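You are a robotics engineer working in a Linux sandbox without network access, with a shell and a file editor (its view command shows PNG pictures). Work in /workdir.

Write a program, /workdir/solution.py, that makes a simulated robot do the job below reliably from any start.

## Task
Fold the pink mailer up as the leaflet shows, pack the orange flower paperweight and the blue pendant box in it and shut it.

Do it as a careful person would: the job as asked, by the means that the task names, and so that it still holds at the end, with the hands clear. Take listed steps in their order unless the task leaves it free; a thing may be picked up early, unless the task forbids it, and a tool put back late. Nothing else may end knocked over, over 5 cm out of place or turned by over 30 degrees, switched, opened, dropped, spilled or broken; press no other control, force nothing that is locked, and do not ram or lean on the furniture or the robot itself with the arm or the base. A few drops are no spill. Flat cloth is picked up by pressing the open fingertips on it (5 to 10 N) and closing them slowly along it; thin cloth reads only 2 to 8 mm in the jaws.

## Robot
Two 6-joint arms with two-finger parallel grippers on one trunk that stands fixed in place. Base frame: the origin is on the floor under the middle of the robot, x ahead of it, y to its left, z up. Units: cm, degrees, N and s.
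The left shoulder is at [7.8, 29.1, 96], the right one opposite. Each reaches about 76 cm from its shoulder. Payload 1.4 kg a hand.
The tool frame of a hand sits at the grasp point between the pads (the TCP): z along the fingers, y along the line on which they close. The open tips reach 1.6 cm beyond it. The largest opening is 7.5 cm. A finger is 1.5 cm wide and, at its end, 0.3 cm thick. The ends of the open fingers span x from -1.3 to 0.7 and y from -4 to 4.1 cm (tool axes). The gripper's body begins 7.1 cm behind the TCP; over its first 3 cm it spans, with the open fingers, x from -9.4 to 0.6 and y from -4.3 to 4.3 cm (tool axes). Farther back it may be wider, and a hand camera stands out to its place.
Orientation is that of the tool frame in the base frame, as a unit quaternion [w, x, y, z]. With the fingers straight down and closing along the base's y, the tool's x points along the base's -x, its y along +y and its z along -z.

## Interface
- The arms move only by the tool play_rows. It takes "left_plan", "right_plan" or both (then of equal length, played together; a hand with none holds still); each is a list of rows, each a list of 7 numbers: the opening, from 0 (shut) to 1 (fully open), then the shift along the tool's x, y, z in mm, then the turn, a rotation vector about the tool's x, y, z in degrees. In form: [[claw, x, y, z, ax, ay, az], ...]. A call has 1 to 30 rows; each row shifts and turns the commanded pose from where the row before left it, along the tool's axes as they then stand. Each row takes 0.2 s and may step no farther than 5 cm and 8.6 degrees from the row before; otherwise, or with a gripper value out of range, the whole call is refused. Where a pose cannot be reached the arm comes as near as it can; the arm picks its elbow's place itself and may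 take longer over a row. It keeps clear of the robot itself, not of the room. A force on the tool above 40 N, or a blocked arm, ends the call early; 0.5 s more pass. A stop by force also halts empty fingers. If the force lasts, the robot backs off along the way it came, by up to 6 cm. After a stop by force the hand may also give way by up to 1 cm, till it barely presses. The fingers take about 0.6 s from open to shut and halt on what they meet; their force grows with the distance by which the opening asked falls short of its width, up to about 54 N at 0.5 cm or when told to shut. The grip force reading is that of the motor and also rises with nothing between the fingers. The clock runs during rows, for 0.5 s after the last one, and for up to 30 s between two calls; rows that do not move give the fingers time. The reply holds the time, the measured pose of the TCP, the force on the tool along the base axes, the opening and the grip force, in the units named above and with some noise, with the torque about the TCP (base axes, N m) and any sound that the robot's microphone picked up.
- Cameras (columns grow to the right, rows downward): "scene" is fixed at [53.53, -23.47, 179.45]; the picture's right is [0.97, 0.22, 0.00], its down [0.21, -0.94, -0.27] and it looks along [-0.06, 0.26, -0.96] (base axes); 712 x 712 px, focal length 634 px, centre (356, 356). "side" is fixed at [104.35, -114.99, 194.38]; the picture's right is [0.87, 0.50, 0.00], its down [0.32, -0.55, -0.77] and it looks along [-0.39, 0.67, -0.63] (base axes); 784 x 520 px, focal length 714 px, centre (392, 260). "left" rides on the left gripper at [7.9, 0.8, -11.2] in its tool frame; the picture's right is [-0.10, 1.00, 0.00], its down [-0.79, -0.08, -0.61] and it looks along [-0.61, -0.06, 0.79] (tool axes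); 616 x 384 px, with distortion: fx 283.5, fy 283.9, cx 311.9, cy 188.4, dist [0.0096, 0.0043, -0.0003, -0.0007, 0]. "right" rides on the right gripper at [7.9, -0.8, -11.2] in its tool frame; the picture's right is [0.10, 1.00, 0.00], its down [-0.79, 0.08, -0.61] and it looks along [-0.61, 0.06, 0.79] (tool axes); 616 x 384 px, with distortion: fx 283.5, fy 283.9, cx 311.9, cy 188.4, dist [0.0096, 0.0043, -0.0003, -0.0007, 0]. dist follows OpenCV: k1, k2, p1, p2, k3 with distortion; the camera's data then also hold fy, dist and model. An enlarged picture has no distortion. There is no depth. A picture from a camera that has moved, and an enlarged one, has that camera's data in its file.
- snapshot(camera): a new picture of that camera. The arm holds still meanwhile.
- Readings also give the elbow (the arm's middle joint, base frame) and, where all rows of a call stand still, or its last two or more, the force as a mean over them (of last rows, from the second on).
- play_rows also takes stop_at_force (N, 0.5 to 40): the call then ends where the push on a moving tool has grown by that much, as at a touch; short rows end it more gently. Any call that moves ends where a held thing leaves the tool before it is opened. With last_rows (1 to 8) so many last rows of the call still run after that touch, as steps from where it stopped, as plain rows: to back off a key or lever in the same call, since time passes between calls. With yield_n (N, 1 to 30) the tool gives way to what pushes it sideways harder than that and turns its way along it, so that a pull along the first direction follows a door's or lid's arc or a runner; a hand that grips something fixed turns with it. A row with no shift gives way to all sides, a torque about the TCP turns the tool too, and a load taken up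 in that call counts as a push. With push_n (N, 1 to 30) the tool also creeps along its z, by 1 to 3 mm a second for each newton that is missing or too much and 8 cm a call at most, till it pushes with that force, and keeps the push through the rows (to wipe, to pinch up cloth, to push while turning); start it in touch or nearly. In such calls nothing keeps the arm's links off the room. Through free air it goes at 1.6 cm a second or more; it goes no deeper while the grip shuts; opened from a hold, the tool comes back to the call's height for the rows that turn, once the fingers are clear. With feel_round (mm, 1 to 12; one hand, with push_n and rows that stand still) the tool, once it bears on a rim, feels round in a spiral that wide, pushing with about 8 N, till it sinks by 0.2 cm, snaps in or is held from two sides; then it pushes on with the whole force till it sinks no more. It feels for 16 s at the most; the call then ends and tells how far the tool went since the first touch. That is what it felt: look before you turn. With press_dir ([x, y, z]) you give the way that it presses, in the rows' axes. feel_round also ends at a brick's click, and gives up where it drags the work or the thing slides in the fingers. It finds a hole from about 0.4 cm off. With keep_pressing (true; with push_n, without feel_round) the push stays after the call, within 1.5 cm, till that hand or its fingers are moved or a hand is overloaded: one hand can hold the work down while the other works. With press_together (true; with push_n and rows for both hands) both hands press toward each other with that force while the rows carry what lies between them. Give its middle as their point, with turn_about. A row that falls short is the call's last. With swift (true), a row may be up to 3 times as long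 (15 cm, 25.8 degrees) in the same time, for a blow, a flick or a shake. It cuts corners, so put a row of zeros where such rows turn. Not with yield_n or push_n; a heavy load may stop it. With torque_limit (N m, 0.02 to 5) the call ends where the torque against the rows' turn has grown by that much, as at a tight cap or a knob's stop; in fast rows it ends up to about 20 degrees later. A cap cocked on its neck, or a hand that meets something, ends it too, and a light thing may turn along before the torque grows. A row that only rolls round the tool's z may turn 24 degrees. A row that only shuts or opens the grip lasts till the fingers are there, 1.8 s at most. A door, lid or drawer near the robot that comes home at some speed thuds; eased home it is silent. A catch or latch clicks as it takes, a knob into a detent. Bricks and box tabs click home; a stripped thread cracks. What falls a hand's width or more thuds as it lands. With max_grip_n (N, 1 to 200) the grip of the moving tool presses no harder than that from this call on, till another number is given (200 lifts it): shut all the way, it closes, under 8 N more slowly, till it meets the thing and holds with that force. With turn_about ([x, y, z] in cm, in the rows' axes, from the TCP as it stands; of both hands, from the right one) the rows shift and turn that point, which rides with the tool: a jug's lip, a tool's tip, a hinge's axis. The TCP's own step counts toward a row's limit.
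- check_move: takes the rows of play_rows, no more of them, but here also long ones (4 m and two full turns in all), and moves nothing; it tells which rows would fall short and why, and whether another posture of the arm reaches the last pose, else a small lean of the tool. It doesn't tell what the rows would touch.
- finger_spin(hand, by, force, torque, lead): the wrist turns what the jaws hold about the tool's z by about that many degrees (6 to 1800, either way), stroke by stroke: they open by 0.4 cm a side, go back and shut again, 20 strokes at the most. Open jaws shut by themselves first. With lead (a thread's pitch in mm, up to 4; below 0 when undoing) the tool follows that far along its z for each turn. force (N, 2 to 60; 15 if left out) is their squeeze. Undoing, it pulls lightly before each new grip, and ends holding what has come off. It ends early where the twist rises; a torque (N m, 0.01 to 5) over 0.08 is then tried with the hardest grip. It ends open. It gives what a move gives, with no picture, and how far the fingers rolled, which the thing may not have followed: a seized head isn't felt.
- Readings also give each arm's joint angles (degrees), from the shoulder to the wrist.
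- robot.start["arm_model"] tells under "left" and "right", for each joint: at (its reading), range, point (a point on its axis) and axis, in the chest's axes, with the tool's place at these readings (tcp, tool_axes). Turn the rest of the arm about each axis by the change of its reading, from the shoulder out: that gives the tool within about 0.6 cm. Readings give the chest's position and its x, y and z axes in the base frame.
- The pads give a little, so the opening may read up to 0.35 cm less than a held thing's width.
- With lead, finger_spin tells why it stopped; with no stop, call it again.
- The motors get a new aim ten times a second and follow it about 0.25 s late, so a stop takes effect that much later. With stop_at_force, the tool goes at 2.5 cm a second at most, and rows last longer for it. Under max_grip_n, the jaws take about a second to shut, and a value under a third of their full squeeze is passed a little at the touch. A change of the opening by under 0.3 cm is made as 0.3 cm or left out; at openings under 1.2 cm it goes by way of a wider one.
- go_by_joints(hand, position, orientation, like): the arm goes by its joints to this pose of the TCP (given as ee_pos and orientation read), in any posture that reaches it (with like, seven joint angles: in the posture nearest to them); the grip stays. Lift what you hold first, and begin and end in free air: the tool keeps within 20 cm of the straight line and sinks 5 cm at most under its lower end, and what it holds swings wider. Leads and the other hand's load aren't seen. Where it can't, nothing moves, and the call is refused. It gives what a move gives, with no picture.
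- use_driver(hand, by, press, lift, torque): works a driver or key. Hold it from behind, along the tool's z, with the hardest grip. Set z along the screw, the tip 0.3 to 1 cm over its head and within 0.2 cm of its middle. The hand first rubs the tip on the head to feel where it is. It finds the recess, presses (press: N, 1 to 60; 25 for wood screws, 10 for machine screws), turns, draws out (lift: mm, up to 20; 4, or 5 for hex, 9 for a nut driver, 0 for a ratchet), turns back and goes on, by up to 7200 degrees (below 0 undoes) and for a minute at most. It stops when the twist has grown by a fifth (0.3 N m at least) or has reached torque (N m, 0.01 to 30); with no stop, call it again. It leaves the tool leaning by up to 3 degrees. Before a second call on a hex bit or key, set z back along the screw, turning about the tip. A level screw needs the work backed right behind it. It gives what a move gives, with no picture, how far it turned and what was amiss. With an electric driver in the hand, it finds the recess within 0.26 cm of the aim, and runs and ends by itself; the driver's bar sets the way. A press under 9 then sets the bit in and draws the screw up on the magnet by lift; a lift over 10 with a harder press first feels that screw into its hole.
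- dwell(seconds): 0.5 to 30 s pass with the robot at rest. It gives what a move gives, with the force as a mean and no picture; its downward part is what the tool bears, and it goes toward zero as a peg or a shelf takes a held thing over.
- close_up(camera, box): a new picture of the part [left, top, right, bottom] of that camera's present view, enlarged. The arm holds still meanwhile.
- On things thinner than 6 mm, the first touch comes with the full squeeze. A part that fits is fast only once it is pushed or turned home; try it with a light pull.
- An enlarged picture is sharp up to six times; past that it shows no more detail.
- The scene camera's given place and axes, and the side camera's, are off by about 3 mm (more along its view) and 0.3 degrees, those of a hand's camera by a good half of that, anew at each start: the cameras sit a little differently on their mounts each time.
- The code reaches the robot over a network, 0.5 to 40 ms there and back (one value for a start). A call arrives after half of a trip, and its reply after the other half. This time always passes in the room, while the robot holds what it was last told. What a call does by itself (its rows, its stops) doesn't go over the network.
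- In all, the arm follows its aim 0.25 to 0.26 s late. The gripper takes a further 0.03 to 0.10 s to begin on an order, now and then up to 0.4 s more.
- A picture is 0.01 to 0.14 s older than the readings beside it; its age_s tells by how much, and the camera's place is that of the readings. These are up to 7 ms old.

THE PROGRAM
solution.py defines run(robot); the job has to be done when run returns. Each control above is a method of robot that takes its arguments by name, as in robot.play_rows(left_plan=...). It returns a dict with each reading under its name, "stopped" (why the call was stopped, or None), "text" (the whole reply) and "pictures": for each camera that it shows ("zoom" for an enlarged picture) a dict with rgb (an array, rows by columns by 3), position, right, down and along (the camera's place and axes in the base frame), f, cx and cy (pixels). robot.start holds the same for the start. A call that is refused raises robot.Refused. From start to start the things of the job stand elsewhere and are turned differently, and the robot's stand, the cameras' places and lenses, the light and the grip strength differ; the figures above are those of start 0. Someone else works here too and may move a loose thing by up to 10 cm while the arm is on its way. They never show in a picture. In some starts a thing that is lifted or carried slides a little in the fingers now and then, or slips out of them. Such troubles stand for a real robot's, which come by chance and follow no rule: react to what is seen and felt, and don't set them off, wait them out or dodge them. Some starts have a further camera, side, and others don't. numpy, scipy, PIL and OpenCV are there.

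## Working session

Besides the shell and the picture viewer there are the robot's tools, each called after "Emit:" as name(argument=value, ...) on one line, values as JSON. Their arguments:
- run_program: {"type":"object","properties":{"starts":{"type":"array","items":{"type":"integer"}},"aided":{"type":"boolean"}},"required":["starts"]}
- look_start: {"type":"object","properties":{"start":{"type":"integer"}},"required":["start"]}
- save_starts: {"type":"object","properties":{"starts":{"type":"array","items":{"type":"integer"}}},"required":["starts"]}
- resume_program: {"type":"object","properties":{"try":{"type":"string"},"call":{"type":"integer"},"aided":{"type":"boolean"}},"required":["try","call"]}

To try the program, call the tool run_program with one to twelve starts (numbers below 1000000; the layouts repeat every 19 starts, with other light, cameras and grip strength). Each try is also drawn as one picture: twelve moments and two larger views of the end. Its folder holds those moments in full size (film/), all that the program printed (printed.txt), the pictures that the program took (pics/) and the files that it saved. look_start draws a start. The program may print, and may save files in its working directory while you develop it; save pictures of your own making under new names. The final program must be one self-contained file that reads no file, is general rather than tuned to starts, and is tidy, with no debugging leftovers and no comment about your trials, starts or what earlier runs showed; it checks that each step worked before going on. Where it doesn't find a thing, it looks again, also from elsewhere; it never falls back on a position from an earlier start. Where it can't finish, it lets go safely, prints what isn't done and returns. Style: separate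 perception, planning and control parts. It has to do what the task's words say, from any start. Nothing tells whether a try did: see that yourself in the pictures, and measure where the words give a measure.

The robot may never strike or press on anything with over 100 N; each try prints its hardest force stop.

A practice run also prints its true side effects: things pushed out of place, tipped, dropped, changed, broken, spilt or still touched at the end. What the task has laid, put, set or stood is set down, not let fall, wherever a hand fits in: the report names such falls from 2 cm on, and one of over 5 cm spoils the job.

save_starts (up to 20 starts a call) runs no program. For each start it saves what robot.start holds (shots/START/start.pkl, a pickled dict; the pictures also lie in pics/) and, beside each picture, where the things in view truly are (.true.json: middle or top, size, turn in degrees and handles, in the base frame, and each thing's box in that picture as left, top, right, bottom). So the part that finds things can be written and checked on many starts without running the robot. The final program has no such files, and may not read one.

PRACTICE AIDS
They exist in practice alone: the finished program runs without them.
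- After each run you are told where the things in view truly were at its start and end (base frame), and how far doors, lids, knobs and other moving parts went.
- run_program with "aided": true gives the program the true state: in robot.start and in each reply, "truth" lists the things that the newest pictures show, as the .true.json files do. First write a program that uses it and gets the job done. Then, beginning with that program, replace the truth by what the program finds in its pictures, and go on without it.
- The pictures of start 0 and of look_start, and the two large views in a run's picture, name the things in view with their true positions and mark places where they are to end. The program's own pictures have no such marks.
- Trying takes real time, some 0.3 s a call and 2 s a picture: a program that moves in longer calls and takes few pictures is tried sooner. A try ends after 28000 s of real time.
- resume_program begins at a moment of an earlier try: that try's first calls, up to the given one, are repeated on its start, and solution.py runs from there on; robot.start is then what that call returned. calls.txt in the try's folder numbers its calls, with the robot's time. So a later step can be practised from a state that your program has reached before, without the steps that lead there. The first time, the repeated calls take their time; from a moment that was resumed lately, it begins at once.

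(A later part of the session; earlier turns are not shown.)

```bash
cd /workdir; cat src/a_geom.py src/b_model.py
```

```text
import copy

import cv2
import numpy as np
from scipy.optimize import least_squares
from scipy.spatial import ConvexHull
from scipy.spatial.transform import Rotation

# ============================================================================ geometry

X, Y, Z = np.eye(3)


def unit(v):
    v = np.asarray(v, float)
    return v / np.maximum(np.linalg.norm(v, axis=-1, keepdims=True), 1e-9)


def sin(deg):
    return np.sin(np.radians(deg))


def cos(deg):
    return np.cos(np.radians(deg))


def wrap(deg, period=360):
    return (deg + period / 2) % period - period / 2


def turn(axis, deg):
    """Rotation matrices about a unit axis; the angle may be an array."""
    k = np.cross(np.eye(3), axis)
    deg = np.asarray(deg, float)[..., None, None]
    return np.eye(3) + sin(deg) * k + (1 - cos(deg)) * (k @ k)


def rot_exp(vec):
    return Rotation.from_rotvec(np.radians(vec)).as_matrix()


def rot_log(R):
    return np.degrees(Rotation.from_matrix(R).as_rotvec())


def apply(R, v):
    return (R @ np.asarray(v, float)[..., None])[..., 0]


def transpose(R):
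    return np.swapaxes(R, -1, -2)


# ============================================================================ the arms

SIDE = {"left": 1, "right": -1}
OTHER = {"left": "right", "right": "left"}
JOINT_RANGE = np.array([[-148, 173], [-88, 118], [2, 175], [-88, 88], [2, 178], [-118, 118.0]])
JOINT_FRICTION = np.array([0.3, 1.05, 0.9, 0.7, 0.65, 0.6])  # dead band, degrees
JOINT_STIFFNESS = np.array([80, 80, 80, 10, 10, 10.0])  # N m per radian
UPPER_ARM, FOREARM, WRIST = np.array([0, 0, 26.4]), np.array([-6, 0, 24.5]), 7.4
TIP = np.array([-0.1, 0, 1.6])  # the middle between the fingertips, from the TCP
HAND = np.array([4.4, 0, 16.63]) + TIP  # the same point, from the wrist
FULL_GAP = 7.5
FINGERS_DOWN = np.diag([-1.0, 1, -1])


def link_frames(hand, q):
    """(origin, axes) of the upper arm, the forearm, the wrist link and the fingertips."""
    side = SIDE[hand]
    q = np.moveaxis(np.asarray(q, float), -1, 0)
    swing = turn(Z, -side * q[0])
    upper, fore, wrist = (swing @ turn(Y, a) for a in np.cumsum(q[1:4], axis=0))
    tool = wrist @ turn(X, -side * (q[4] - 90)) @ turn(Z, -side * q[5])
    shoulder = np.array([6, 30 * side, 96]) + 2 * swing[..., 0]
    elbow = shoulder + upper @ UPPER_ARM
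    knuckle = elbow + fore @ FOREARM
    centre = knuckle + WRIST * wrist[..., 2]
    return (shoulder, upper), (elbow, fore), (centre, wrist), (centre + tool @ HAND, tool)


def forward(hand, q):
    return link_frames(hand, q)[3]


def inverse(hand, tip, R):
    """Joint angles for a pose of the fingertips, and the degrees left to the nearest limit."""
    side = SIDE[hand]
    w = np.moveaxis(tip - R @ HAND - [6, 30 * side, 96], -1, 0)
    azimuth = np.degrees(np.arctan2(w[1], w[0]))
    M = turn(Z, -azimuth) @ R
    pitch = np.degrees(np.arctan2(M[..., 0, 2], M[..., 2, 2])) % 360
    yaw = np.degrees(np.arcsin(np.clip(-M[..., 1, 2], -1, 1)))
    M = turn(X, -yaw) @ turn(Y, -pitch) @ M
    roll = np.degrees(np.arctan2(M[..., 1, 0], M[..., 0, 0]))
    out, up = np.hypot(w[0], w[1]) - 2 - WRIST * sin(pitch), w[2] - WRIST * cos(pitch)
    a, b = np.linalg.norm(UPPER_ARM), np.linalg.norm(FOREARM)
    stretch = (out**2 + up**2 - a * a - b * b) / (2 * a * b)
    bend = np.degrees(np.arccos(np.clip(stretch, -1, 1)))
    lift = np.degrees(np.arctan2(out, up) - np.arctan2(b * sin(bend), a + b * cos(bend)))
    elbow = bend + np.degrees(np.arctan2(-FOREARM[0], FOREARM[2]))
    q = np.stack([-side * azimuth, lift, elbow, pitch - lift - elbow, 90 - side * yaw, -side * roll], -1)
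    spare = np.minimum(q - JOINT_RANGE[:, 0], JOINT_RANGE[:, 1] - q).min(-1)
    return q, np.minimum(spare, np.where(stretch < 1, 0.4 * bend - 4, 100 * (1 - stretch) - 4))


def jacobian(hand, q):
    """Shift (cm) and turn (degrees) of the fingertips for a degree of each joint."""
    side = SIDE[hand]
    (shoulder, upper), (elbow, fore), (centre, wrist), (tip, tool) = link_frames(hand, q)
    points = [shoulder - 2 * np.cross(upper[:, 1], Z), shoulder, elbow, elbow + fore @ FOREARM, centre, centre]
    axes = np.array([-side * Z, upper[:, 1], upper[:, 1], upper[:, 1], -side * wrist[:, 0], -side * tool[:, 2]])
    return np.r_[np.radians(np.cross(axes, tip - np.array(points))).T, axes.T]


def beads(a, b, n):
    return np.linspace(np.array(a, float), np.array(b, float), n)


# Spheres (x, y, z, radius) that fill each link, in its frame.
UPPER_BALLS = beads((0, 0, 8, 4), (0, 0, 26.4, 4.2), 4)
FORE_BALLS = np.r_[beads((-5.5, 0, 3, 3.8), (-6, 0, 20, 3.4), 5), [(-6, -1.2, 24.5, 3.6), (-6, 1.2, 24.5, 3.6)]]
WRIST_BALLS = np.array([(-4, 0, -4.5, 3.3), (-4.5, 0, 0, 3.6), (-7.3, 0, 0, 3.6), (0, 0, 0, 3.5)])
PALM_BALLS = np.array(
    [(-4.3, 0, -12.5, 3.2), (-4.3, 0, -15.5, 3.2)]
    + [(x, y, -9.4, 1.6) for x in (-8, -4.3, -0.5) for y in (-3.5, 0, 3.5)]
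    + [(1, 0, -13.7, 1), (3.4, 0, -13.7, 1), (5.8, 0, -13.7, 1), (8.8, 0, -13.7, 2.4)]
)
FINGER_BALLS = np.array(
    [(0, 0.2, -0.4, 0.35), (0.3, 0.25, -1.3, 0.35), (-0.7, 0.25, -1.3, 0.35), (0.2, 0.35, -2.5, 0.45),
     (-1.6, 0.35, -2.5, 0.45), (0.1, 0.55, -4, 0.6), (-1.3, 0.55, -4, 0.6), (-2.6, 0.5, -4, 0.55),
     (-0.2, 0.9, -5.7, 0.9), (-2.2, 0.9, -5.7, 0.9), (-4.2, 0.7, -5.9, 0.8), (-0.5, 1.2, -7.5, 1.2),
     (-3.2, 1.2, -7.5, 1.2), (-5.8, 0.9, -7.6, 0.9), (-8.4, 0.8, -8.2, 0.9)]
)
RADII = np.concatenate([b[:, 3] for b in (UPPER_BALLS, FORE_BALLS, WRIST_BALLS, PALM_BALLS, FINGER_BALLS, FINGER_BALLS)])
FROM_TIP = np.r_[np.full(len(RADII) - 2 * len(FINGER_BALLS), 12.0), -FINGER_BALLS[:, 2], -FINGER_BALLS[:, 2]]


def arm_balls(hand, q, gap):
    """Centres of the spheres that fill an arm, for any number of postures."""
    upper, fore, wrist, tool = link_frames(hand, q)
    finger = FINGER_BALLS[:, :3] + np.asarray(gap, float)[..., None, None] / 2 * Y
    parts = ((upper, UPPER_BALLS), (fore, FORE_BALLS), (wrist, WRIST_BALLS), (tool, PALM_BALLS),
             (tool, finger), (tool, finger * [1, -1, 1]))
    return np.concatenate([p[..., None, :] + balls[..., :3] @ transpose(R) for (p, R), balls in parts], -2)


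class Block:
    """A box-shaped obstacle, given by its corners in a frame."""

    def __init__(self, low, high, origin=(0, 0, 0), axes=np.eye(3)):
        low, high = np.array(low, float), np.array(high, float)
        self.axes, self.half = axes, (high - low) / 2
        self.centre = origin + axes @ (low + high) / 2

    def distance(self, points):
        d = np.abs((points - self.centre) @ self.axes) - self.half
        return np.linalg.norm(np.maximum(d, 0), axis=-1) + np.minimum(d.max(-1), 0)


BEAM = Block((-7.5, -43, 79.8), (16.4, 43, 85.8))
MAST = Block((-7, -5, 85), (3, 5, 160))


# ============================================================================ the mailer

TABLE = 74.0
CARD = 0.3  # thickness
HALF_DEPTH, EAR_U, WALL_U, TOP_U, INNER_U, WING_U = 5.15, 8.49, 8.83, 14.12, 14.81, 7.7
LID_V, TUCK_V = 10.46, 20.42


def blank_panels():
    """name: (parent, point on the crease, way out from it, outline); u to the right, v to the lid."""

    def both(half):
        return half + [(-u, v) for u, v in half[::-1]]

    ear = [(8.5, 5.5), (12.83, 5.5), (13.22, 5.92), (13.22, 8.67), (10.8, 10.07), (8.5, 10.25)]
    front = both([(0.3, -9.35), (0.78, -9.64), (1.07, -10.37), (8.5, -10.37), (8.5, -5.15)])
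    tuck = both([(7.24, 20.42), (7.24, 22.86), (7.07, 23.7), (6.6, 24.42), (5.88, 24.89), (5.04, 25.06)])
    panels = {
        "base": (None, (0, 0), (0, 0), both([(8.83, -5.15), (8.83, 5.15)])),
        "front wall": ("base", (0, -HALF_DEPTH), (0, -1), front),
        "back wall": ("base", (0, HALF_DEPTH), (0, 1), both([(8.5, 5.15), (8.5, 10.46)])),
        "lid": ("back wall", (0, LID_V), (0, 1), both([(7.74, 10.46), (7.74, 20.42)])),
        "tuck flap": ("lid", (0, TUCK_V), (0, 1), tuck),
    }
    for side, s in (("right", 1), ("left", -1)):
        for name, parent, crease, outline in (
            ("front ear", "front wall", EAR_U, [(u, -v) for u, v in ear[::-1]]),
            ("back ear", "back wall", EAR_U, ear),
            ("outer wall", "base", WALL_U, [(8.83, -5.15), (9.4, -5.28), (14.12, -5.28), (14.12, 5.28), (9.4, 5.28), (8.83, 5.15)]),
            ("wall top", side + " outer wall", TOP_U, [(14.12, -4.9), (14.81, -4.87), (14.81, 4.87), (14.12, 4.9)]),
            ("inner wall", side + " wall top", INNER_U, [(14.81, -4.87), (19.88, -4.56), (19.88, 4.56), (14.81, 4.87)]),
            ("lid wing", "lid", WING_U, [(7.74, 10.7), (8.5, 10.85), (9.15, 11.2), (9.85, 11.8), (10.6, 12.6), (12.08, 14.96), (12.08, 18.2), (7.74, 19.75)]),
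        ):
            panels[f"{side} {name}"] = (parent, (s * crease, 0), (s, 0), [(s * u, v) for u, v in outline[::s]])
    flat = lambda points: np.pad(np.array(points, float), [(0, 0)] * (np.ndim(points) - 1) + [(0, 1)])
    return {name: (parent, flat(at), flat(way), flat(outline)) for name, (parent, at, way, outline) in panels.items()}


PANELS = blank_panels()
PANEL_SIDES = {name: ConvexHull(panel[3][:, :2]).equations for name, panel in PANELS.items()}


class Mailer:
    """Where the mailer lies and how far each crease is folded."""

    def __init__(self, xy, yaw, folds=()):
        self.origin, self.yaw = np.array([xy[0], xy[1], TABLE]), yaw
        self.axes = turn(Z, yaw)
        self.folds = {name: 0.0 for name in PANELS}
        self.folds.update(folds)

    def folded(self, changes):
        return Mailer(self.origin, self.yaw, {**self.folds, **changes})

    def at(self, u, v, height=0.0):
        return self.origin + self.axes @ [u, v, height]

    def way(self, u, v, up=0.0):
        return self.axes @ [u, v, up]

    def frames(self):
        """For each panel the (origin, axes) that take a point of the flat blank to its place."""
        frames = {"base": (self.origin + CARD / 2 * Z, self.axes)}
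        for name, (parent, crease, way, _) in PANELS.items():
            if parent:
                origin, axes = frames[parent]
                fold = turn(np.cross(way, Z), self.folds[name])
                frames[name] = (origin + axes @ (crease - fold @ crease), axes @ fold)
        return frames

    def on(self, panel, u, v, inward=0.0):
        """The place of a panel's point, which is given as on the flat blank."""
        origin, axes = self.frames()[panel]
        return origin + axes @ [u, v, inward]

    def facing(self, panel):
        """The way that a panel's inner face looks."""
        return self.frames()[panel][1][:, 2]

    def distances(self, points):
        """For each panel, how far points are from it."""
        distances = {}
        for name, (origin, axes) in self.frames().items():
            local = (points - origin) @ axes
            beside = (local[..., :2] @ PANEL_SIDES[name][:, :2].T + PANEL_SIDES[name][:, 2]).max(-1)
            distances[name] = np.hypot(np.maximum(beside, 0), local[..., 2]) - CARD / 2
        return distances
```

```bash
cd /workdir; cat src/c_plan.py src/d_ctrl.py
```

```text
# ============================================================================ planning

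REST = np.array([0, -12, 82, 80, 90, 0.0])  # joint angles of an arm that is out of the way
NO_LOAD = np.zeros(6)


class Stuck(Exception):
    """A step can't be planned or didn't work."""


def hand_attitudes():
    leans = [np.eye(3)]
    for tilt in range(8, 73, 8):
        count = 4 * max(2, round(tilt / 8 + 0.6))
        leans += [turn(np.array([cos(a), sin(a), 0]), tilt) for a in np.arange(count) * 360 / count]
    return np.array([lean @ turn(Z, roll) @ FINGERS_DOWN for lean in leans for roll in range(0, 360, 30)])


ATTITUDES = hand_attitudes()


def tip_reach(R, way, gap=0.0):
    """How far the fingertips' ends stand out from their middle along a way."""
    along = np.abs(way @ R)
    return 0.55 * along[..., 0] + (0.22 + gap / 2) * along[..., 1]


class Scene:
    """What the arms have to keep clear of."""

    def __init__(self, mailer, things):
        self.mailer, self.things = mailer, things

    def clearance(self, balls, mailer=None, touching=(), other=None):
        """Spare room of arm postures, in cm beyond what is needed."""
        room = np.minimum(BEAM.distance(balls), MAST.distance(balls)) - RADII - 2
        room[..., :2] = 9
        near_tip = np.minimum(0.12 * FROM_TIP, 1)
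        for name, block in self.things.items():
            gaps = block.distance(balls) - RADII - near_tip
            room = np.minimum(room, np.where(FROM_TIP < 8, 9, gaps) if name in touching else gaps)
        gaps = balls[..., 2] - TABLE
        for name, distance in (mailer or self.mailer).distances(balls).items():
            gaps = np.minimum(gaps, np.where(FROM_TIP < 7, 9, distance) if name in touching else distance)
        gaps = (gaps - RADII) / np.maximum(near_tip, 0.3) - 0.6
        room = np.minimum(room, np.where(FROM_TIP < (2 if touching else 0), 9, gaps)).min(-1)
        return room if other is None else np.minimum(room, arm_clearance(balls, other))


def arm_clearance(balls, other):
    """Spare room between postures of one arm and one or more of the other."""
    other = other.reshape(-1, 3)
    radii = np.resize(RADII, len(other))
    squares = (balls**2).sum(-1)[..., None] + (other**2).sum(-1) - 2 * balls @ other.T
    return ((np.sqrt(np.maximum(squares, 0)) - radii).min(-1) - RADII).min(-1) - 1.3


def tightness(room):
    return np.where(room < 0, 40 - 20 * room, 0) + 1.5 * np.maximum(2 - room, 0) ** 2


class Station:
    """A place that the fingertips have to pass, with what is asked of the hand there.

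    place and liking are functions of the hand's attitudes; liking is a cost, about 1 for a fair one.
    """

    def __init__(self, place, liking, gap=0.0, mailer=None, touching=(), load=NO_LOAD, steady=1.0, turned=np.eye(3), attitudes=None):
        self.place = place if callable(place) else lambda R: np.broadcast_to(place, R.shape[:-1])
        self.liking, self.gap, self.mailer, self.touching, self.steady = liking, gap, mailer, touching, steady
        self.load, self.turned, self.attitudes = np.r_[load, 0, 0, 0][:6], turned, attitudes


class Course:
    """The attitudes in which one hand can pass a row of stations."""

    def __init__(self, scene, hand, stations, attitudes=None, keep=420):
        self.hand, self.stations, self.options = hand, stations, []
        usual = scene.mailer.axes @ ATTITUDES if attitudes is None else attitudes
        for station in stations:
            attitudes = usual if station.attitudes is None else station.attitudes
            R = station.turned @ attitudes
            tips = station.place(R)
            q, spare = inverse(hand, tips, R)
            cost = station.liking(R) + tightness((spare - 7) / 5)
            best = np.argsort(cost)[:keep]
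            best = best[cost[best] <= max(35, cost.min())]
            balls = arm_balls(hand, q[best], station.gap)
            cost = cost[best] + tightness(scene.clearance(balls, station.mailer, station.touching))
            self.options.append((cost, q[best], tips[best], attitudes[best], balls))

    def best(self, other=None, start=None):
        """(cost, poses, spheres) of the best way through, past the other arm's spheres."""
        total, trail, before = None, [], None
        for station, (cost, q, _, R, balls) in zip(self.stations, self.options):
            if other is not None:
                cost = cost + tightness(arm_clearance(balls, other))
            if total is None:
                total = cost if start is None else cost + np.abs(q - start).max(1) / 120
            else:
                swing = np.degrees(np.arccos(np.clip((np.einsum("aij,bij->ab", R, before[1]) - 1) / 2, -1, 1)))
                jump = np.abs(q[:, None] - before[0]).max(-1)
                step = total + station.steady * (swing / 25 + (swing / 22) ** 2) + 50 * (jump > 70)
                trail.append(step.argmin(1))
                total = cost + step.min(1)
            before = q, R
        picks = [total.argmin()]
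        for back in trail[::-1]:
            picks.insert(0, back[picks[0]])
        chosen = [[part[k] for part in option] for option, k in zip(self.options, picks)]
        poses = [Pose(c[2], s.turned @ c[3], s.gap, s.load) for c, s in zip(chosen, self.stations)]
        return total.min(), poses, np.array([c[4] for c in chosen])


class Pose:
    """An aim for one hand: fingertips, attitude, opening and the push (N, N cm) to exert."""

    def __init__(self, tip, R, gap, load=NO_LOAD):
        self.tip, self.R, self.gap, self.load = np.array(tip, float), R, gap, np.r_[load, 0, 0, 0][:6]

    def but(self, shift=0.0, gap=None, load=None):
        return Pose(self.tip + shift, self.R, self.gap if gap is None else gap, self.load if load is None else load)

    def toward(self, other, share):
        R = self.R @ rot_exp(share * rot_log(self.R.T @ other.R))
        return Pose(self.tip + share * (other.tip - self.tip), R, other.gap, self.load + share * (other.load - self.load))


def finely(poses, step):
    path = poses[:1]
    for a, b in zip(poses, poses[1:]):
        count = int(max(np.linalg.norm(b.tip - a.tip), np.linalg.norm(rot_log(a.R.T @ b.R)) / 25) / step) + 1
        path += [a.toward(b, (k + 1) / count) for k in range(count)]
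    return path


def plan_transit(scene, hand, start, goal, gap, other):
    """Joint angles that lead an arm from one posture to another through free air."""
    nodes = [start, goal, REST]
    for end in (start, goal):
        tip, R = forward(hand, end)
        home = unit((forward(hand, REST)[0] - tip) * [1, 1, 0])
        for shift in (4 * Z, 10 * Z, 18 * Z, -6 * R[:, 2], 6 * home + 3 * Z, 10 * home + 12 * Z, 5 * X + 6 * Z):
            nodes.append(inverse(hand, tip + shift, R)[0])
    chance = np.random.default_rng(0)
    mix = chance.dirichlet([1, 1, 0.7], 90) @ np.array(nodes[:3])
    nodes = np.r_[nodes, mix + chance.normal(0, [12, 14, 14, 18, 18, 25], mix.shape)]
    room = lambda q: scene.clearance(arm_balls(hand, q, gap), other=other)
    spare = room(nodes)
    usable = (spare > 1) & (nodes > JOINT_RANGE[:, 0] + 6).all(1) & (nodes < JOINT_RANGE[:, 1] - 6).all(1) & (nodes[:, 2] > 30)
    usable[:2] = True
    nodes, spare = nodes[usable], spare[usable]
    length = (np.abs(nodes[:, None] - nodes) * [1.5, 1.5, 1.5, 1, 1, 0.8]).max(-1) + 8
    checked = set()
    for _ in range(250):
        route = shortest_route(length)
        if route is None:
            break
        for a, b in zip(route, route[1:]):
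            if (a, b) not in checked:
                checked.add((a, b))
                share = np.linspace(0, 1, int(length[a, b] / 3) + 2)
                ramp = share * length[a, b] / 15
                need = np.minimum(np.minimum(spare[a] - 0.2 + ramp, spare[b] - 0.2 + ramp[::-1]), 1)
                if (room(nodes[a] + share[:, None] * (nodes[b] - nodes[a])) < need).any():
                    length[a, b] = length[b, a] = np.inf
                    break
        else:
            return nodes[route[1:]]
    raise Stuck(f"no free way for the {hand} arm")


def shortest_route(length):
    """The shortest way from node 0 to node 1 of a graph, or None."""
    total, back = length[0].copy(), np.zeros(len(length), int)
    for _ in range(5):
        step = total[:, None] + length
        better = step.min(0) < total
        back, total = np.where(better, step.argmin(0), back), np.minimum(total, step.min(0))
    route = [1]
    while route[0]:
        route.insert(0, back[route[0]])
    return route if np.isfinite(total[1]) else None


# ============================================================================ control


class Arm:
    """Turns aims into rows, making up for the joints' offsets, friction and give."""

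    def __init__(self, hand, reading):
        self.hand, self.offset, self.rub = hand, np.zeros(6), np.zeros(6)
        self.read(reading)
        self.restart(self.gap)

    def read(self, reading):
        R = Rotation.from_quat(np.roll(reading[self.hand + "_orientation"], -1)).as_matrix()
        self.read_pose = reading[self.hand + "_ee_pos"] + R @ TIP, R
        self.read_joints = inverse(self.hand, *self.read_pose)[0]
        self.gap = reading[self.hand + "_finger_gap"]
        self.grip = reading[self.hand + "_gripper_force"]
        self.force = np.array(reading[self.hand + "_ft_force"])

    def restart(self, gap):
        """The command has become the measured pose."""
        self.command = self.read_pose
        self.aim = Pose(*self.pose, gap)

    @property
    def joints(self):
        return self.read_joints + self.offset

    @property
    def pose(self):
        return forward(self.hand, self.joints)

    @property
    def tip(self):
        return self.pose[0]

    @property
    def aim_joints(self):
        return inverse(self.hand, self.aim.tip, self.aim.R)[0]

    def balls(self):
        return arm_balls(self.hand, self.aim_joints, self.aim.gap)

    def rows_to_joints(self, q, gap):
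        tip, R = forward(self.hand, q)
        rows = []
        while True:
            now, axes = self.command
            shift = axes.T @ ((tip - R @ TIP) - (now - axes @ TIP))
            twist = rot_log(axes.T @ R)
            share = 1 / max(np.linalg.norm(shift) / 4.95, np.linalg.norm(twist) / 8.5, 1)
            turned = axes @ rot_exp(twist * share)
            self.command = now - axes @ TIP + axes @ shift * share + turned @ TIP, turned
            rows.append([float(x) for x in (np.clip(gap / FULL_GAP, 0, 1), *shift * share * 10, *twist * share)])
            if share == 1:
                return rows

    def deflection(self, pose):
        """Joint angles of a pose, and by how much its load bends the joints."""
        q = inverse(self.hand, pose.tip, pose.R)[0]
        torque = jacobian(self.hand, q).T @ np.r_[np.degrees(pose.load[:3]), pose.load[3:]] / 100
        return q, np.degrees(torque / JOINT_STIFFNESS)

    def compliance(self):
        """The fingertips' give, in cm for a newton."""
        J = np.degrees(jacobian(self.hand, self.aim_joints)[:3])
        return J @ (J / JOINT_STIFFNESS).T / 100

    def rows_to(self, pose):
        (q, bend), (q_before, bend_before) = self.deflection(pose), self.deflection(self.aim)
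        self.rub = np.clip(self.rub + (q - q_before + 0.3 * (bend - bend_before)) / 0.12, -1, 1)
        self.aim = pose
        return self.rows_to_joints(q - self.offset + JOINT_FRICTION * self.rub + bend, pose.gap)

    def rows_along(self, poses, step=3.0, swing=6.0):
        rows = []
        for pose in poses:
            a = self.aim
            twist = rot_log(a.R.T @ pose.R)
            count = max(np.linalg.norm(pose.tip - a.tip) / step, np.linalg.norm(twist) / swing, np.linalg.norm((pose.load - a.load)[:3]) / 4, 1)
            for t in np.linspace(0, 1, int(np.ceil(count - 1e-6)) + 1)[1:]:
                rows += self.rows_to(a.toward(pose, t))
        return rows

    def rows_through(self, postures, gap):
        rows = []
        for q in postures:
            start = self.aim_joints
            tips, R = forward(self.hand, np.linspace(start, q, 9))
            travel = np.linalg.norm(np.diff(tips, axis=0), axis=1).max() / 4.2
            swing = np.linalg.norm(rot_log(transpose(R[:-1]) @ R[1:]), axis=1).max() / 7.6
            for between in np.linspace(start, q, int(8 * max(travel, swing)) + 2)[1:]:
                rows += self.rows_to(Pose(*forward(self.hand, between), gap))
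        return rows

    def rows_to_trim(self):
        """A nudge that takes each joint the last bit through its friction."""
        error = self.aim_joints - self.joints
        command, way = inverse(self.hand, *self.command)[0], np.sign(error)
        held = np.maximum((command - self.read_joints) * way, 0.7 * JOINT_FRICTION)
        off = np.abs(error) > [0.08, 0.1, 0.1, 0.2, 0.2, 0.5]
        self.rub = np.where(off, way, self.rub)
        return self.rows_to_joints(np.where(off, self.read_joints + error + way * held, command), self.aim.gap)


class Body:
    """Both arms, and the calls that move them."""

    def __init__(self, robot):
        self.robot, self.heard = robot, ""
        self.arms = {hand: Arm(hand, robot.start) for hand in SIDE}

    def note(self, reading):
        self.heard += "".join(line for line in reading["text"].splitlines() if line.startswith("heard"))
        for arm in self.arms.values():
            if arm.hand + "_ee_pos" in reading:
                arm.read(reading)
        return reading

    def play(self, plans, **options):
        """Plays rows; tells whether they ran to their end."""
        count = max(map(len, plans.values()))
        plans = {hand: rows + [[rows[-1][0], 0, 0, 0, 0, 0, 0]] * (count - len(rows)) for hand, rows in plans.items()}
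        for first in range(0, count, 30):
            reply = self.note(self.robot.play_rows(**{hand + "_plan": rows[first:first + 30] for hand, rows in plans.items()}, **options))
            if reply["stopped"] or "out of reach" in reply["text"]:
                for hand in plans:
                    self.arms[hand].restart(self.arms[hand].aim.gap)
                return False
        return True

    def move(self, hand, poses, step=3.0, swing=6.0, **options):
        return self.play({hand: self.arms[hand].rows_along(poses, step, swing)}, **options)

    def trim(self, hand, tolerance=0.12, tries=2):
        arm = self.arms[hand]
        for _ in range(tries):
            if np.linalg.norm(arm.tip - arm.aim.tip) > tolerance:
                self.play({hand: arm.rows_to_trim()})

    def travel(self, scene, hand, pose):
        """Takes a hand through free air to a pose."""
        arm = self.arms[hand]
        goal = inverse(hand, pose.tip, pose.R)[0]
        way = plan_transit(scene, hand, arm.aim_joints, goal, max(pose.gap, min(arm.gap, 3)), self.arms[OTHER[hand]].balls())
        return self.play({hand: arm.rows_through(way, pose.gap)})

    def rest(self, scene, hand):
        return self.travel(scene, hand, Pose(*forward(hand, REST), self.arms[hand].aim.gap))

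    def wait(self, seconds):
        self.note(self.robot.dwell(seconds=seconds))
```

```bash
cd /workdir; cat src/e_steps.py
```

```text
# ============================================================================ planning: ways to touch and hold

FRONT, BACK, LID, TUCK = "front wall", "back wall", "lid", "tuck flap"
BOTH_FINGERS = np.r_[FINGER_BALLS, FINGER_BALLS * [1, -1, 1, 1]]


def angle_between(a, b):
    return np.degrees(np.arccos(np.clip((a * b).sum(-1), -1, 1)))


def beyond(x, limit, width):
    return (np.maximum(x - limit, 0) / width) ** 2


def rise(R, way):
    """The angle by which a hand, from its tips to its wrist, runs along a way."""
    return 90 - angle_between(-R[..., 2], way)


def whichever(R):
    return np.zeros(len(R))


def upright(width):
    return lambda R: (angle_between(-R[..., 2], Z) / width) ** 2


def with_jaws(closing, pointing):
    """Both attitudes in which the jaws close along one way and point along another."""
    return np.array([np.c_[np.cross(y, pointing), y, pointing] for y in (closing, -closing)])


def swung(attitudes, axis, angles):
    return (turn(axis, np.array(angles))[:, None] @ attitudes).reshape(-1, 3, 3)


def on_face(point, normal, gap=0.0):
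    return lambda R: point + normal * (gap + tip_reach(R, normal))[..., None]


def outward(panel):
    """+1 for a panel of the right side, -1 for one of the left."""
    return 1 if panel.startswith("right") else -1


def side_flap(side):
    return side + " outer wall", side + " wall top", side + " inner wall"


def pushing(mailer, panel, u, v, also=()):
    """The station at which shut fingertips push on a panel's outer face."""
    origin, axes = mailer.frames()[panel]
    point, normal, sides = mailer.on(panel, u, v), -axes[:, 2], PANEL_SIDES[panel]

    def stand_off(R):
        local = (point + BOTH_FINGERS[:, :3] @ transpose(R) - origin) @ axes
        beside = np.maximum((local[..., :2] @ sides[:, :2].T + sides[:, 2]).max(-1), 0)
        bulge = BOTH_FINGERS[:, 3] ** 2 - beside**2
        return np.maximum(tip_reach(R, normal), np.where(bulge > 0, np.sqrt(np.abs(bulge)) + local[..., 2], -9).max(-1))

    def liking(R):
        return ((stand_off(R) - tip_reach(R, normal)) / 0.9) ** 2 + beyond(-rise(R, normal), -8, 25) + upright(55)(R)

    place = lambda R: point + normal * (CARD / 2 + stand_off(R))[..., None]
    return Station(place, liking, mailer=mailer, touching=(panel, *also))


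def round_the_edge(first, panel):
    """Stations that lead from beyond a panel's free edge to behind it."""
    axes = first.mailer.frames()[panel][1]
    behind, past = -1.1 * axes[:, 2], 2.5 * axes @ PANELS[panel][2]
    station = lambda shift, back, touching: Station(
        lambda R: first.place(R) + shift - back * R[..., 2], first.liking, mailer=first.mailer, touching=touching, steady=20, attitudes=first.attitudes)
    return [station(behind + past, 3, ()), station(behind + past, 0, ()), station(behind, 0, (panel,))]


def under_the_edge(mailer, panel, spots, liking, attitudes=None):
    """Stations that slide shut fingertips along the table under a raised edge."""
    return [Station(on_face(mailer.at(u, v), Z, height), liking, touching=(panel,), steady=20, attitudes=attitudes)
            for (u, v), height in zip(spots, (2.5, 0.15, 0.15))]


def short_of(point, pointing=-Z, clear=4.5):
    """The place from which a hand goes straight onto a point, well beyond the edge that it will pass."""
    return lambda R: point - R[..., 2] * clear / np.maximum(R[..., 2] @ pointing, 0.5)[..., None]


class Hold:
    """A way for the helping hand to keep the mailer in place: it presses with a force, or pinches."""

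    def __init__(self, stations, attitudes=None, press=3.0, pinch=0.0, thickness=CARD):
        self.stations, self.attitudes, self.press, self.pinch, self.thickness = stations, attitudes, press, pinch, thickness


def pressing_base(mailer, spots, states):
    holds = []
    for u, v in spots:
        above = Station(on_face(mailer.at(u, v, 2.5), Z, CARD), upright(38), touching=("base",))
        down = [Station(on_face(mailer.at(u, v), Z, CARD), upright(70), mailer=state, touching=("base",), steady=30) for state in states]
        holds.append(Hold([above, *down], press=19))
    return holds


def pinching(mailer, panel, spots, states, pointing=None, also=()):
    normal = mailer.facing(panel)
    pointing = -mailer.frames()[panel][1] @ PANELS[panel][2] if pointing is None else pointing
    attitudes = swung(with_jaws(normal, pointing), normal, range(-60, 61, 10))
    holds, touching = [], (panel, *also)
    for spot in spots:
        point = mailer.on(panel, *spot)
        stations = [Station(short_of(point, pointing), upright(45), 3, mailer),
                    Station(point, whichever, 3, mailer, touching, steady=30)]
        stations += [Station(point, whichever, CARD, state, touching, steady=30) for state in states]
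        holds.append(Hold(stations, attitudes, pinch=25))
    return holds


def pinching_side(mailer, side, states):
    """The holds that pinch a finished side wall from above."""
    across, touching, holds = mailer.way(1, 0), (*side_flap(side), side + " front ear", side + " back ear"), []
    attitudes = swung(with_jaws(across, -Z), across, range(-30, 61, 5))
    for v in (-1.5, 1):
        point = mailer.at(outward(side) * 8.45, v, 3.2)
        stations = [Station(short_of(point), upright(60), 3.5, mailer),
                    Station(point, whichever, 3.5, mailer, touching, steady=30)]
        stations += [Station(point, whichever, 1, state, touching, steady=30) for state in states]
        holds.append(Hold(stations, attitudes, press=8, pinch=15, thickness=1))
    return holds


class Plan:
    """The poses of the working hand for one step, and of the helping hand if there is one."""

    def __init__(self, cost, hand, poses, hold=None, hold_poses=None):
        self.cost, self.hand, self.poses, self.hold, self.hold_poses = cost, hand, poses, hold, hold_poses


RESTING = {hand: arm_balls(hand, REST, 0) for hand in SIDE}


def plan_alone(scene, hand, stations, attitudes=None):
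    cost, poses, _ = Course(scene, hand, stations, attitudes).best(RESTING[OTHER[hand]], REST)
    return Plan(cost, hand, poses)


def plan_with_help(scene, hand, stations, holds, attitudes=None):
    work = Course(scene, hand, stations, attitudes)
    cost, poses, free = work.best()
    plans = [Plan(cost + 300, hand, poses)]
    for rank, hold in enumerate(holds):
        if cost + rank + 3 < min(plan.cost for plan in plans):
            helper = Course(scene, OTHER[hand], hold.stations, hold.attitudes)
            balls = helper.best(free[::max(1, len(free) // 4)], REST)[2]
            work_cost, poses, balls = work.best(balls[-1], REST)
            hold_cost, hold_poses, _ = helper.best(balls, REST)
            plans.append(Plan(work_cost + hold_cost + rank, hand, poses, hold, hold_poses))
    return cheapest(plans)


def cheapest(plans):
    return min(plans, key=lambda plan: plan.cost)


# ============================================================================ planning: the steps

SPRING_BACK = 0.6  # the share of a fold that stays
STRADDLE_GAP = 7.4
PROPPED = 85  # the back wall's angle at which its ear fits under a side wall's top, and its wing is clear of it
FREE_EDGES = {FRONT: [(3, -10.37), (-3, -10.37)], "inner wall": [(19.88, -2.4), (19.88, 2.4)], "back ear": [(13.22, 7.3)]}


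def plan_lift_edge(scene, panel, roll):
    """One fingertip stands behind a flat panel's crease, the other at its edge; the hand then rolls over the first."""
    mailer = scene.mailer
    out = mailer.axes @ PANELS[panel][2]
    along = np.cross(out, Z)
    attitudes = swung(with_jaws(out, -Z), out, range(-30, 31, 6))
    plans = []
    for u, v in FREE_EDGES[panel.replace("left ", "").replace("right ", "")]:
        foot = mailer.at(u * PANELS[panel][2][0] or u, v, CARD) - out * (STRADDLE_GAP - 0.5)

        def place(height, foot=foot):
            return lambda R: foot + R[..., 1] * np.sign(R[..., 1] @ out)[..., None] * STRADDLE_GAP / 2 + Z * (height + 0.55 * np.abs(R[..., 2, :1]))

        stations = [Station(place(height), lambda R: (R[..., 2, 0] / 0.3) ** 2, STRADDLE_GAP, touching=tuple(PANELS), steady=60, turned=turn(along, angle))
                    for height, angle in ((2.5, -2.5), (0, -2.5), (0, roll / 2), (0, roll), (3, roll))]
        for hand in SIDE:
            plans.append(plan_alone(scene, hand, stations, attitudes))
            plans[-1].foot, plans[-1].along = foot, along
    return cheapest(plans)


def fold_angles(start, top, step):
    return np.linspace(start, top, int(np.ceil((top - start) / step)) + 1)


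def as_sweep(plan, mailer, panel, angles, force):
    """Marks a plan as one whose last poses push a panel through these angles, with about that force."""
    plan.panel, plan.angles, plan.force = panel, angles, force
    plan.ways = [mailer.folded({panel: angle}).facing(panel) for angle in angles]
    return plan


def plan_front_wall(scene, top):
    mailer = scene.mailer
    out, start = mailer.way(0, -1), mailer.folds[FRONT]
    angles = np.r_[fold_angles(start + 10, 125, 23), fold_angles(125, top, 12)[1:]]
    low = lambda R: beyond(-rise(R, out), -38, 5) + upright(60)(R) + (R[..., 0] @ out / 0.4) ** 2
    plans = []
    for hand, s in SIDE.items():
        u, stations = -2.7 * s, []
        for angle in angles:
            state = mailer.folded({FRONT: angle})
            normal = -state.facing(FRONT)
            way, least = (out, 14) if angle < 100 else (normal, 12)
            liking = low if angle < 35 else lambda R, way=way, least=least: beyond(-rise(R, way), -least, 8) + upright(50)(R)
            seen = state.folded({FRONT: angle + 25}) if angle < 100 else state
            stations.append(Station(on_face(state.on(FRONT, u, -9.3), normal, CARD / 2), liking, mailer=seen, touching=(FRONT,)))
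        entry = under_the_edge(mailer, FRONT, [(u, -12.5), (u, -11.8), (u, -9.3)], low)
        if start > 40:
            entry = round_the_edge(pushing(mailer, FRONT, u, -9.3), FRONT)
        holds = pressing_base(mailer, [(s * a, 2.5) for a in (1, 3, 5)], [mailer, mailer.folded({FRONT: top})])
        plans.append(plan_with_help(scene, hand, entry + stations, holds))
    return as_sweep(cheapest(plans), mailer, FRONT, angles, 4.5)


def about_back_crease(mailer, angle):
    return turn(mailer.way(1, 0), angle - mailer.folds[BACK])


def plan_back_wall(scene, ear, top):
    """The open jaws slide onto an ear that is a little raised, and turn the wall up by it."""
    mailer, s, slant = scene.mailer, outward(ear), 48
    held, wall = mailer.folded({ear: slant}), mailer.frames()[BACK][1]
    gap = np.clip((4.73 * sin(min(mailer.folds[ear], slant)) + 0.8) / cos(slant), 2.6, 4.5)
    depth = (0.2 + gap / 2 * cos(slant)) / sin(slant)
    grip = lambda state: state.on(ear, s * (EAR_U + depth), 7.4)
    normal, touching, out = held.facing(ear), (ear, BACK), wall @ [s, 0, 0]
    attitudes = swung(with_jaws(normal, -held.frames()[ear][1] @ [s, 0, 0]), normal, range(-50, 51, 5))
    stations = [Station(grip(held) + 4.3 * out + 2.5 * wall[:, 2], whichever, gap, touching=touching),
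                Station(grip(held) + 3.9 * out, whichever, gap, touching=touching, steady=50),
                Station(grip(held), whichever, gap, held, touching, steady=50)]
    states = [held.folded({BACK: angle}) for angle in fold_angles(mailer.folds[BACK], top, 16)[1:]]
    stations += [Station(grip(state), upright(120), CARD, state, touching, steady=50, turned=about_back_crease(mailer, state.folds[BACK])) for state in states]
    holds = pressing_base(mailer, [(-s * u, 0) for u in (1, 3.5, 6)], [mailer, states[-1]])
    return plan_with_help(scene, ear.split()[0], stations, holds, attitudes)


def plan_ear(scene, ear, top):
    mailer, s, is_front = scene.mailer, outward(ear), "front" in ear
    if is_front:  # the ear would jam on the base if its wall tipped inward
        mailer = mailer.folded({FRONT: 86})
        holds = pinching(mailer, FRONT, [(-s * u, -8.2) for u in (3, 5.5)], [mailer])
    else:
        holds = pressing_base(mailer, [(-s * u, 0) for u in (2, 4, 6)], [mailer])
    angles = np.r_[mailer.folds[ear], fold_angles(mailer.folds[ear] + 10, top, 27)]
    wall = mailer.folds[PANELS[ear][0]]
    first = np.clip((0.8 + 1.9 * cos(wall)) / max(sin(wall), 0.1), 2.4, 3.6)
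    height = lambda angle: (-1 if is_front else 1) * (HALF_DEPTH + np.interp(angle, [0, 60, 150], [first, 2.4, 1.6]))
    stations = [pushing(mailer.folded({ear: angle}), ear, s * 12.0, height(angle)) for angle in angles]
    plan = plan_with_help(scene, ear.split()[0], round_the_edge(stations[0], ear) + stations[1:], holds)
    return as_sweep(plan, mailer, ear, angles[1:], 1)


def propping(mailer, ear, states):
    """The hold that pinches a folded back ear and turns the back wall upright by it."""
    mailer, s, start = mailer.folded({ear: 90}), outward(ear), mailer.folds[BACK]
    grip = lambda angle: mailer.folded({BACK: angle}).on(ear, s * 11.1, 7.6)
    touching, across = (ear, ear.replace("back", "front")), mailer.way(1, 0)
    stations = [Station(lambda R: grip(start) - 4.5 * R[..., 2], whichever, 3, mailer, touching), Station(grip(start), whichever, 3, mailer, touching, steady=50)]
    steps = [(angle, force, mailer.folded({BACK: angle})) for angle, force in zip(np.linspace(start, PROPPED, 4)[1:], (6, 11, 13))]
    for angle, force, state in steps + [(PROPPED, 13, state) for state in states]:
        stations.append(Station(grip(angle), whichever, CARD, state, touching, -force * Z, 50, about_back_crease(mailer, angle)))
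    return Hold(stations, swung(with_jaws(across, -Z), across, range(-20, 31, 4)), press=2, pinch=28)


def crease_top_stations(mailer, side):
    """Shut fingers raise a side flap from under its edge, and end lying across the top of its outer wall."""
    s, (outer, top, inner), v = outward(side), side_flap(side), -1
    out = mailer.way(s, 0)
    touching = (outer, top, inner, side + " front ear", side + " back ear")
    leaning = lambda lean: swung(swung(with_jaws(out, -Z), np.cross(Z, out), [lean]), Z, range(-36, 37, 6))
    liking = lambda R: (R[..., 0] @ out / 0.4) ** 2
    station = lambda place, lean, state: Station(place, liking, 0, state, touching, steady=3, attitudes=leaning(lean))
    stations = [station(mailer.at(s * u, v, height), 42, mailer) for u, height in ((21.3, 2.7), (21, 0.35), (18.4, 0.35))]
    for folds, reach, lean in (((12, 8, 36), 2.8, 45), ((32, 8, 38), 2.7, 55), ((55, 8, 36), 2.6, 65), ((78, 7, 33), 2.6, 75), ((90, 10, 45), 2.4, 80), ((90, 12, 58), 2.2, 83)):
        state = mailer.folded(dict(zip((outer, top, inner), folds)))
        stations.append(station(on_face(state.on(inner, s * (INNER_U + reach), v), -state.facing(inner), CARD / 2), lean, state))
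    stations.append(station(mailer.at(s * 7.1, v, 6.6), 83, mailer.folded({outer: 90, top: 17, inner: 75})))
    stations.append(station(mailer.at(s * 6.8, v, 5.9), 80, mailer.folded({outer: 90, top: 90, inner: 40})))
    return stations


def roll_stations(mailer, side):
    """Open jaws take a creased side flap between them, stand its outer wall up and swing its inner wall down."""
    s, (outer, top, inner) = outward(side), side_flap(side)
    out = mailer.way(s, 0)
    touching = (outer, top, inner, side + " front ear", side + " back ear")
    forward_leans = swung(with_jaws(out, -Z), mailer.way(1, 0), range(0, 45, 3))
    inward = lambda tilt: Z * sin(tilt) - out * cos(tilt)

    def station(place, tilt, gap, state, load):
        attitudes = swung(forward_leans, np.cross(Z, out), [tilt])
        return Station(place, lambda R: (R[..., 2, 0] / 0.9) ** 2, gap, state, touching, load, 3, attitudes=attitudes)

    stations, start = [], mailer.folds[outer]
    for angle, reach, spare, force in ((start, 7.5, 0.9, 0), (start, 3.8, 0.8, 0), (start / 2 + 45, 3.8, 0, 2), (90, 3.7, 0, 3.5)):
        state = mailer.folded({outer: angle})
        outer_tip = state.on(outer, s * (WALL_U + reach), 0, -CARD / 2 - spare)
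        stations.append(station(outer_tip + inward(38) * FULL_GAP / 2, 38, FULL_GAP, state, force * state.facing(outer)))
    for swing, reach, tilt in ((88, 3.8, 32), (115, 3.7, 20), (135, 3.6, 10), (150, 3.5, 4), (163, 3.4, 0)):
        state = mailer.folded({outer: 90, top: 0.55 * swing, inner: 0.45 * swing})
        inner_tip = state.on(inner, s * (INNER_U + reach), 0, -CARD)
        gap = (WALL_U + CARD / 2 - (inner_tip - mailer.origin) @ out) / cos(tilt)
        stations.append(station(inner_tip - inward(tilt) * gap / 2, tilt, gap, state, -3 * out - 1.5 * Z))
    return stations + [station(mailer.at(s * 8.4, 0, 2.4), -5, 1.5, mailer.folded({outer: 90, top: 80, inner: 100}), -1.5 * out)]


def plan_side(scene, side):
    """Creases a side flap's top unless that is done, and rolls the flap in."""
    outer, top, inner = side_flap(side)
    s, mailer = outward(side), scene.mailer
    standing = mailer.folded({BACK: PROPPED + 2})
    first = crease_top_stations(standing, side) if mailer.folds[top] < 30 else []
    second = roll_stations(standing.folded({outer: 52, top: 55, inner: 36}) if first else standing, side)
    second[0].steady = 0
    states = [station.mailer for station in second[3:8:2]]
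    if mailer.folds[OTHER[side] + " outer wall"] < 80:
        holds = [propping(mailer, OTHER[side] + " back ear", states)]
    else:
        holds = pinching_side(mailer, OTHER[side], states)
    plan = plan_with_help(scene, side, first + second, holds)
    plan.creasing, plan.rolling, last = plan.poses[:len(first)], plan.poses[len(first):-1], plan.poses[-1]
    plan.rocking = [Pose(last.tip - mailer.way(s * shift, 0), turn(mailer.way(0, s), tilt) @ last.R, 0, last.load) for shift, tilt in ((0, 7), (0.4, -7))]
    return plan


def holding_tray(mailer, hand, states):
    """The holds by which a hand keeps the finished tray in place."""
    s = outward(hand)
    return pinching(mailer, FRONT, [(s * u, -8.2) for u in (3, -3, 5.5)], states) + pinching_side(mailer, hand, states)


def plan_turn(scene, hand, panel, spot, leans, top):
    """The jaws pinch a standing flap and turn it about its crease."""
    mailer = scene.mailer
    axes = mailer.frames()[panel][1]
    attitudes = swung(with_jaws(axes[:, 2], -axes @ PANELS[panel][2]), axes[:, 2], leans)
    point, touching = mailer.on(panel, *spot), (panel,)
    stations = [Station(lambda R: point - 4.5 * R[..., 2], whichever, 3.5, touching=touching), Station(point, whichever, 3.5, touching=touching, steady=50)]
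    angles = fold_angles(mailer.folds[panel], top, 19)[1:]
    for state in [mailer.folded({panel: angle}) for angle in angles]:
        stations.append(Station(state.on(panel, *spot), upright(150), CARD, state, touching, steady=50, turned=state.frames()[panel][1] @ axes.T))
    plan = plan_with_help(scene, hand, stations, holding_tray(mailer, OTHER[hand], [stations[-1].mailer]), attitudes)
    plan.panel, plan.angles = panel, angles
    return plan


def plan_turn_wing(scene, wing, top):
    s = outward(wing)
    return plan_turn(scene, wing.split()[0], wing, (s * (WING_U + 2.7), 16.3), s * np.arange(45, 81, 5), top)


def plan_turn_tuck_flap(scene, top):
    return cheapest(plan_turn(scene, hand, TUCK, (outward(hand) * 4.5, TUCK_V + 2.3), -outward(hand) * np.arange(0, 91, 10), top) for hand in SIDE)


def astride_lid(mailer, flap, stroke):
    """Stations at which one finger is behind the lid and the other before it, on a flap.

    The stroke lists (u, v, the lid's fold, the flap's fold, the fingers' room before and behind the lid, their push).
    """
    stations = []
    for u, v, lid, fold, ahead, behind, push in stroke:
        state, turned = mailer.folded({LID: lid, flap: fold}), turn(mailer.way(1, 0), lid - mailer.folds[LID])
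        stations.append(Station(state.on(LID, u, v, (ahead - behind) / 2), upright(70), ahead + behind, state, (flap, LID, TUCK), push, 50, turned))
    return stations


def along_lid(mailer, leans):
    axes = mailer.frames()[LID][1]
    return swung(with_jaws(axes[:, 2], -axes[:, 1]), axes[:, 2], leans)


def plan_squeeze_wing(scene, wing):
    """The jaws wipe a half folded wing toward the lid and shut on both."""
    mailer, s, hand = scene.mailer, outward(wing), wing.split()[0]
    inward, start = mailer.way(-s, 0), mailer.folds[wing]
    stations = astride_lid(mailer, wing, [(s * u, v, mailer.folds[LID], fold, ahead, behind, force * inward) for u, v, fold, ahead, behind, force in (
        (13.5, 18.5, start, 2.4, 1.6, 0), (12.2, 16.3, start, 2.4, 1.6, 0), (8.4, 16.3, 90, 2.4, 1.1, 3), (6.6, 16.3, 122, 2.6, 0.6, 3.5),
        (5.1, 16.3, 135, 2.7, 0.4, 3), (5.1, 16.3, 150, 2.1, 0.15, 1), (5.1, 16.3, 90, 5.2, 2.3, 0), (11, 22, 90, 5.2, 2.3, 0))])
    attitudes = along_lid(mailer, s * np.arange(-55, -14, 5))
    leading = np.maximum(-attitudes[..., 2] @ inward, -(attitudes[..., 2] * cos(40) + attitudes[..., 0] * sin(40)) @ inward)
    plan = plan_with_help(scene, hand, stations, holding_tray(mailer, OTHER[hand], [stations[3].mailer]), attitudes[leading < 0.1])
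    plan.shut, plan.held = 5, 5
    return plan


def plan_squeeze_tuck_flap(scene, tipped=62):
    """The jaws wipe the half folded tuck flap toward the lid, shut on both, and tip the lid forward."""
    mailer = scene.mailer
    lid, rest = mailer.folds[LID], max(0.6 * tipped, mailer.folds[LID])
    along = -mailer.frames()[LID][1][:, 1]
    stroke = [(0, TUCK_V + above, lid, fold, ahead, behind, force * along) for above, fold, ahead, behind, force in (
        (5, mailer.folds[TUCK], 2.3, 3.2, 0), (1.8, 62, 2.4, 3.1, 2), (0.1, 92, 2.9, 2.6, 5), (-1.5, 118, 2.9, 2, 5),
        (-2.6, 130, 2.9, 0.6, 5), (-3.0, 134, 3.2, 0.3, 3), (-3.0, 134, 3.2, 0.2, 2))]
    stroke += [(0, TUCK_V - 3.0, angle, 134, 3.2, 0.2, -3 * Z) for angle in np.linspace(lid, tipped, 5)[1:]]
    stroke += [(0, TUCK_V + above, rest, fold, ahead, behind, NO_LOAD) for above, fold, ahead, behind in (
        (-3.0, 134, 3.2, 0.2), (-3.0, 90, 5.4, 1.1), (2, 84, 5.4, 1.1))]
    plan = cheapest(plan_alone(scene, hand, astride_lid(mailer, TUCK, stroke), along_lid(mailer, range(-35, 36, 5))) for hand in SIDE)
    plan.shut, plan.held = 6, 10
    return plan


def plan_shut(scene):
    """One fingertip presses the lid down while the other keeps the tuck flap in, till that is behind the front wall."""
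    mailer, across = scene.mailer, scene.mailer.way(1, 0)
    start, stations = mailer.folds[LID], []
    for angle, lean, gap, above, force in ((start, 0, 7.4, 5, 0), (start, 0, 7.4, 0, 0), (56, 0, 7.4, 0, 2), (56, 0, 5.5, 0, 2), (58, 4, 4.3, 0, 2.5), (59, 8, 3.3, 0, 2.5), (72, 21, 3.3, 0, 3),
                                           (78, 5, 4.5, 0, 3), (90, -3, 4.7, 0, 5), (90, -3, 4.7, 4, 0)):
        state, turned = mailer.folded({LID: max(angle, start)}), turn(across, lean)
        place = state.on(LID, 0, TUCK_V - 3.7, -CARD / 2) + turned @ mailer.way(0, -gap / 2) + above * Z
        stations.append(Station(place, upright(70), gap, state, (LID, TUCK, FRONT), -force * Z, 50, turned))
    attitudes = swung(with_jaws(mailer.way(0, 1), -Z), mailer.way(0, 1), range(-24, 25, 6))
    return cheapest(plan_alone(scene, hand, stations, attitudes) for hand in SIDE)


def plan_shift(scene, goal):
    """One hand takes the mailer to another place by its front wall."""
    mailer = scene.mailer
    states = [Mailer(mailer.origin + t * (goal.origin - mailer.origin), mailer.yaw + t * wrap(goal.yaw - mailer.yaw), mailer.folds) for t in (1 / 3, 2 / 3, 1)]
    plans = []
    for u in (-3, 3):
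        hold = pinching(mailer, FRONT, [(u, -8.3)], [])[0]
        stations = hold.stations + [Station(state.on(FRONT, u, -8.3), whichever, CARD, state, (FRONT,), steady=30, turned=turn(Z, state.yaw - mailer.yaw)) for state in states]
        plans += [plan_alone(scene, hand, stations, hold.attitudes) for hand in SIDE]
    return cheapest(plans)
```

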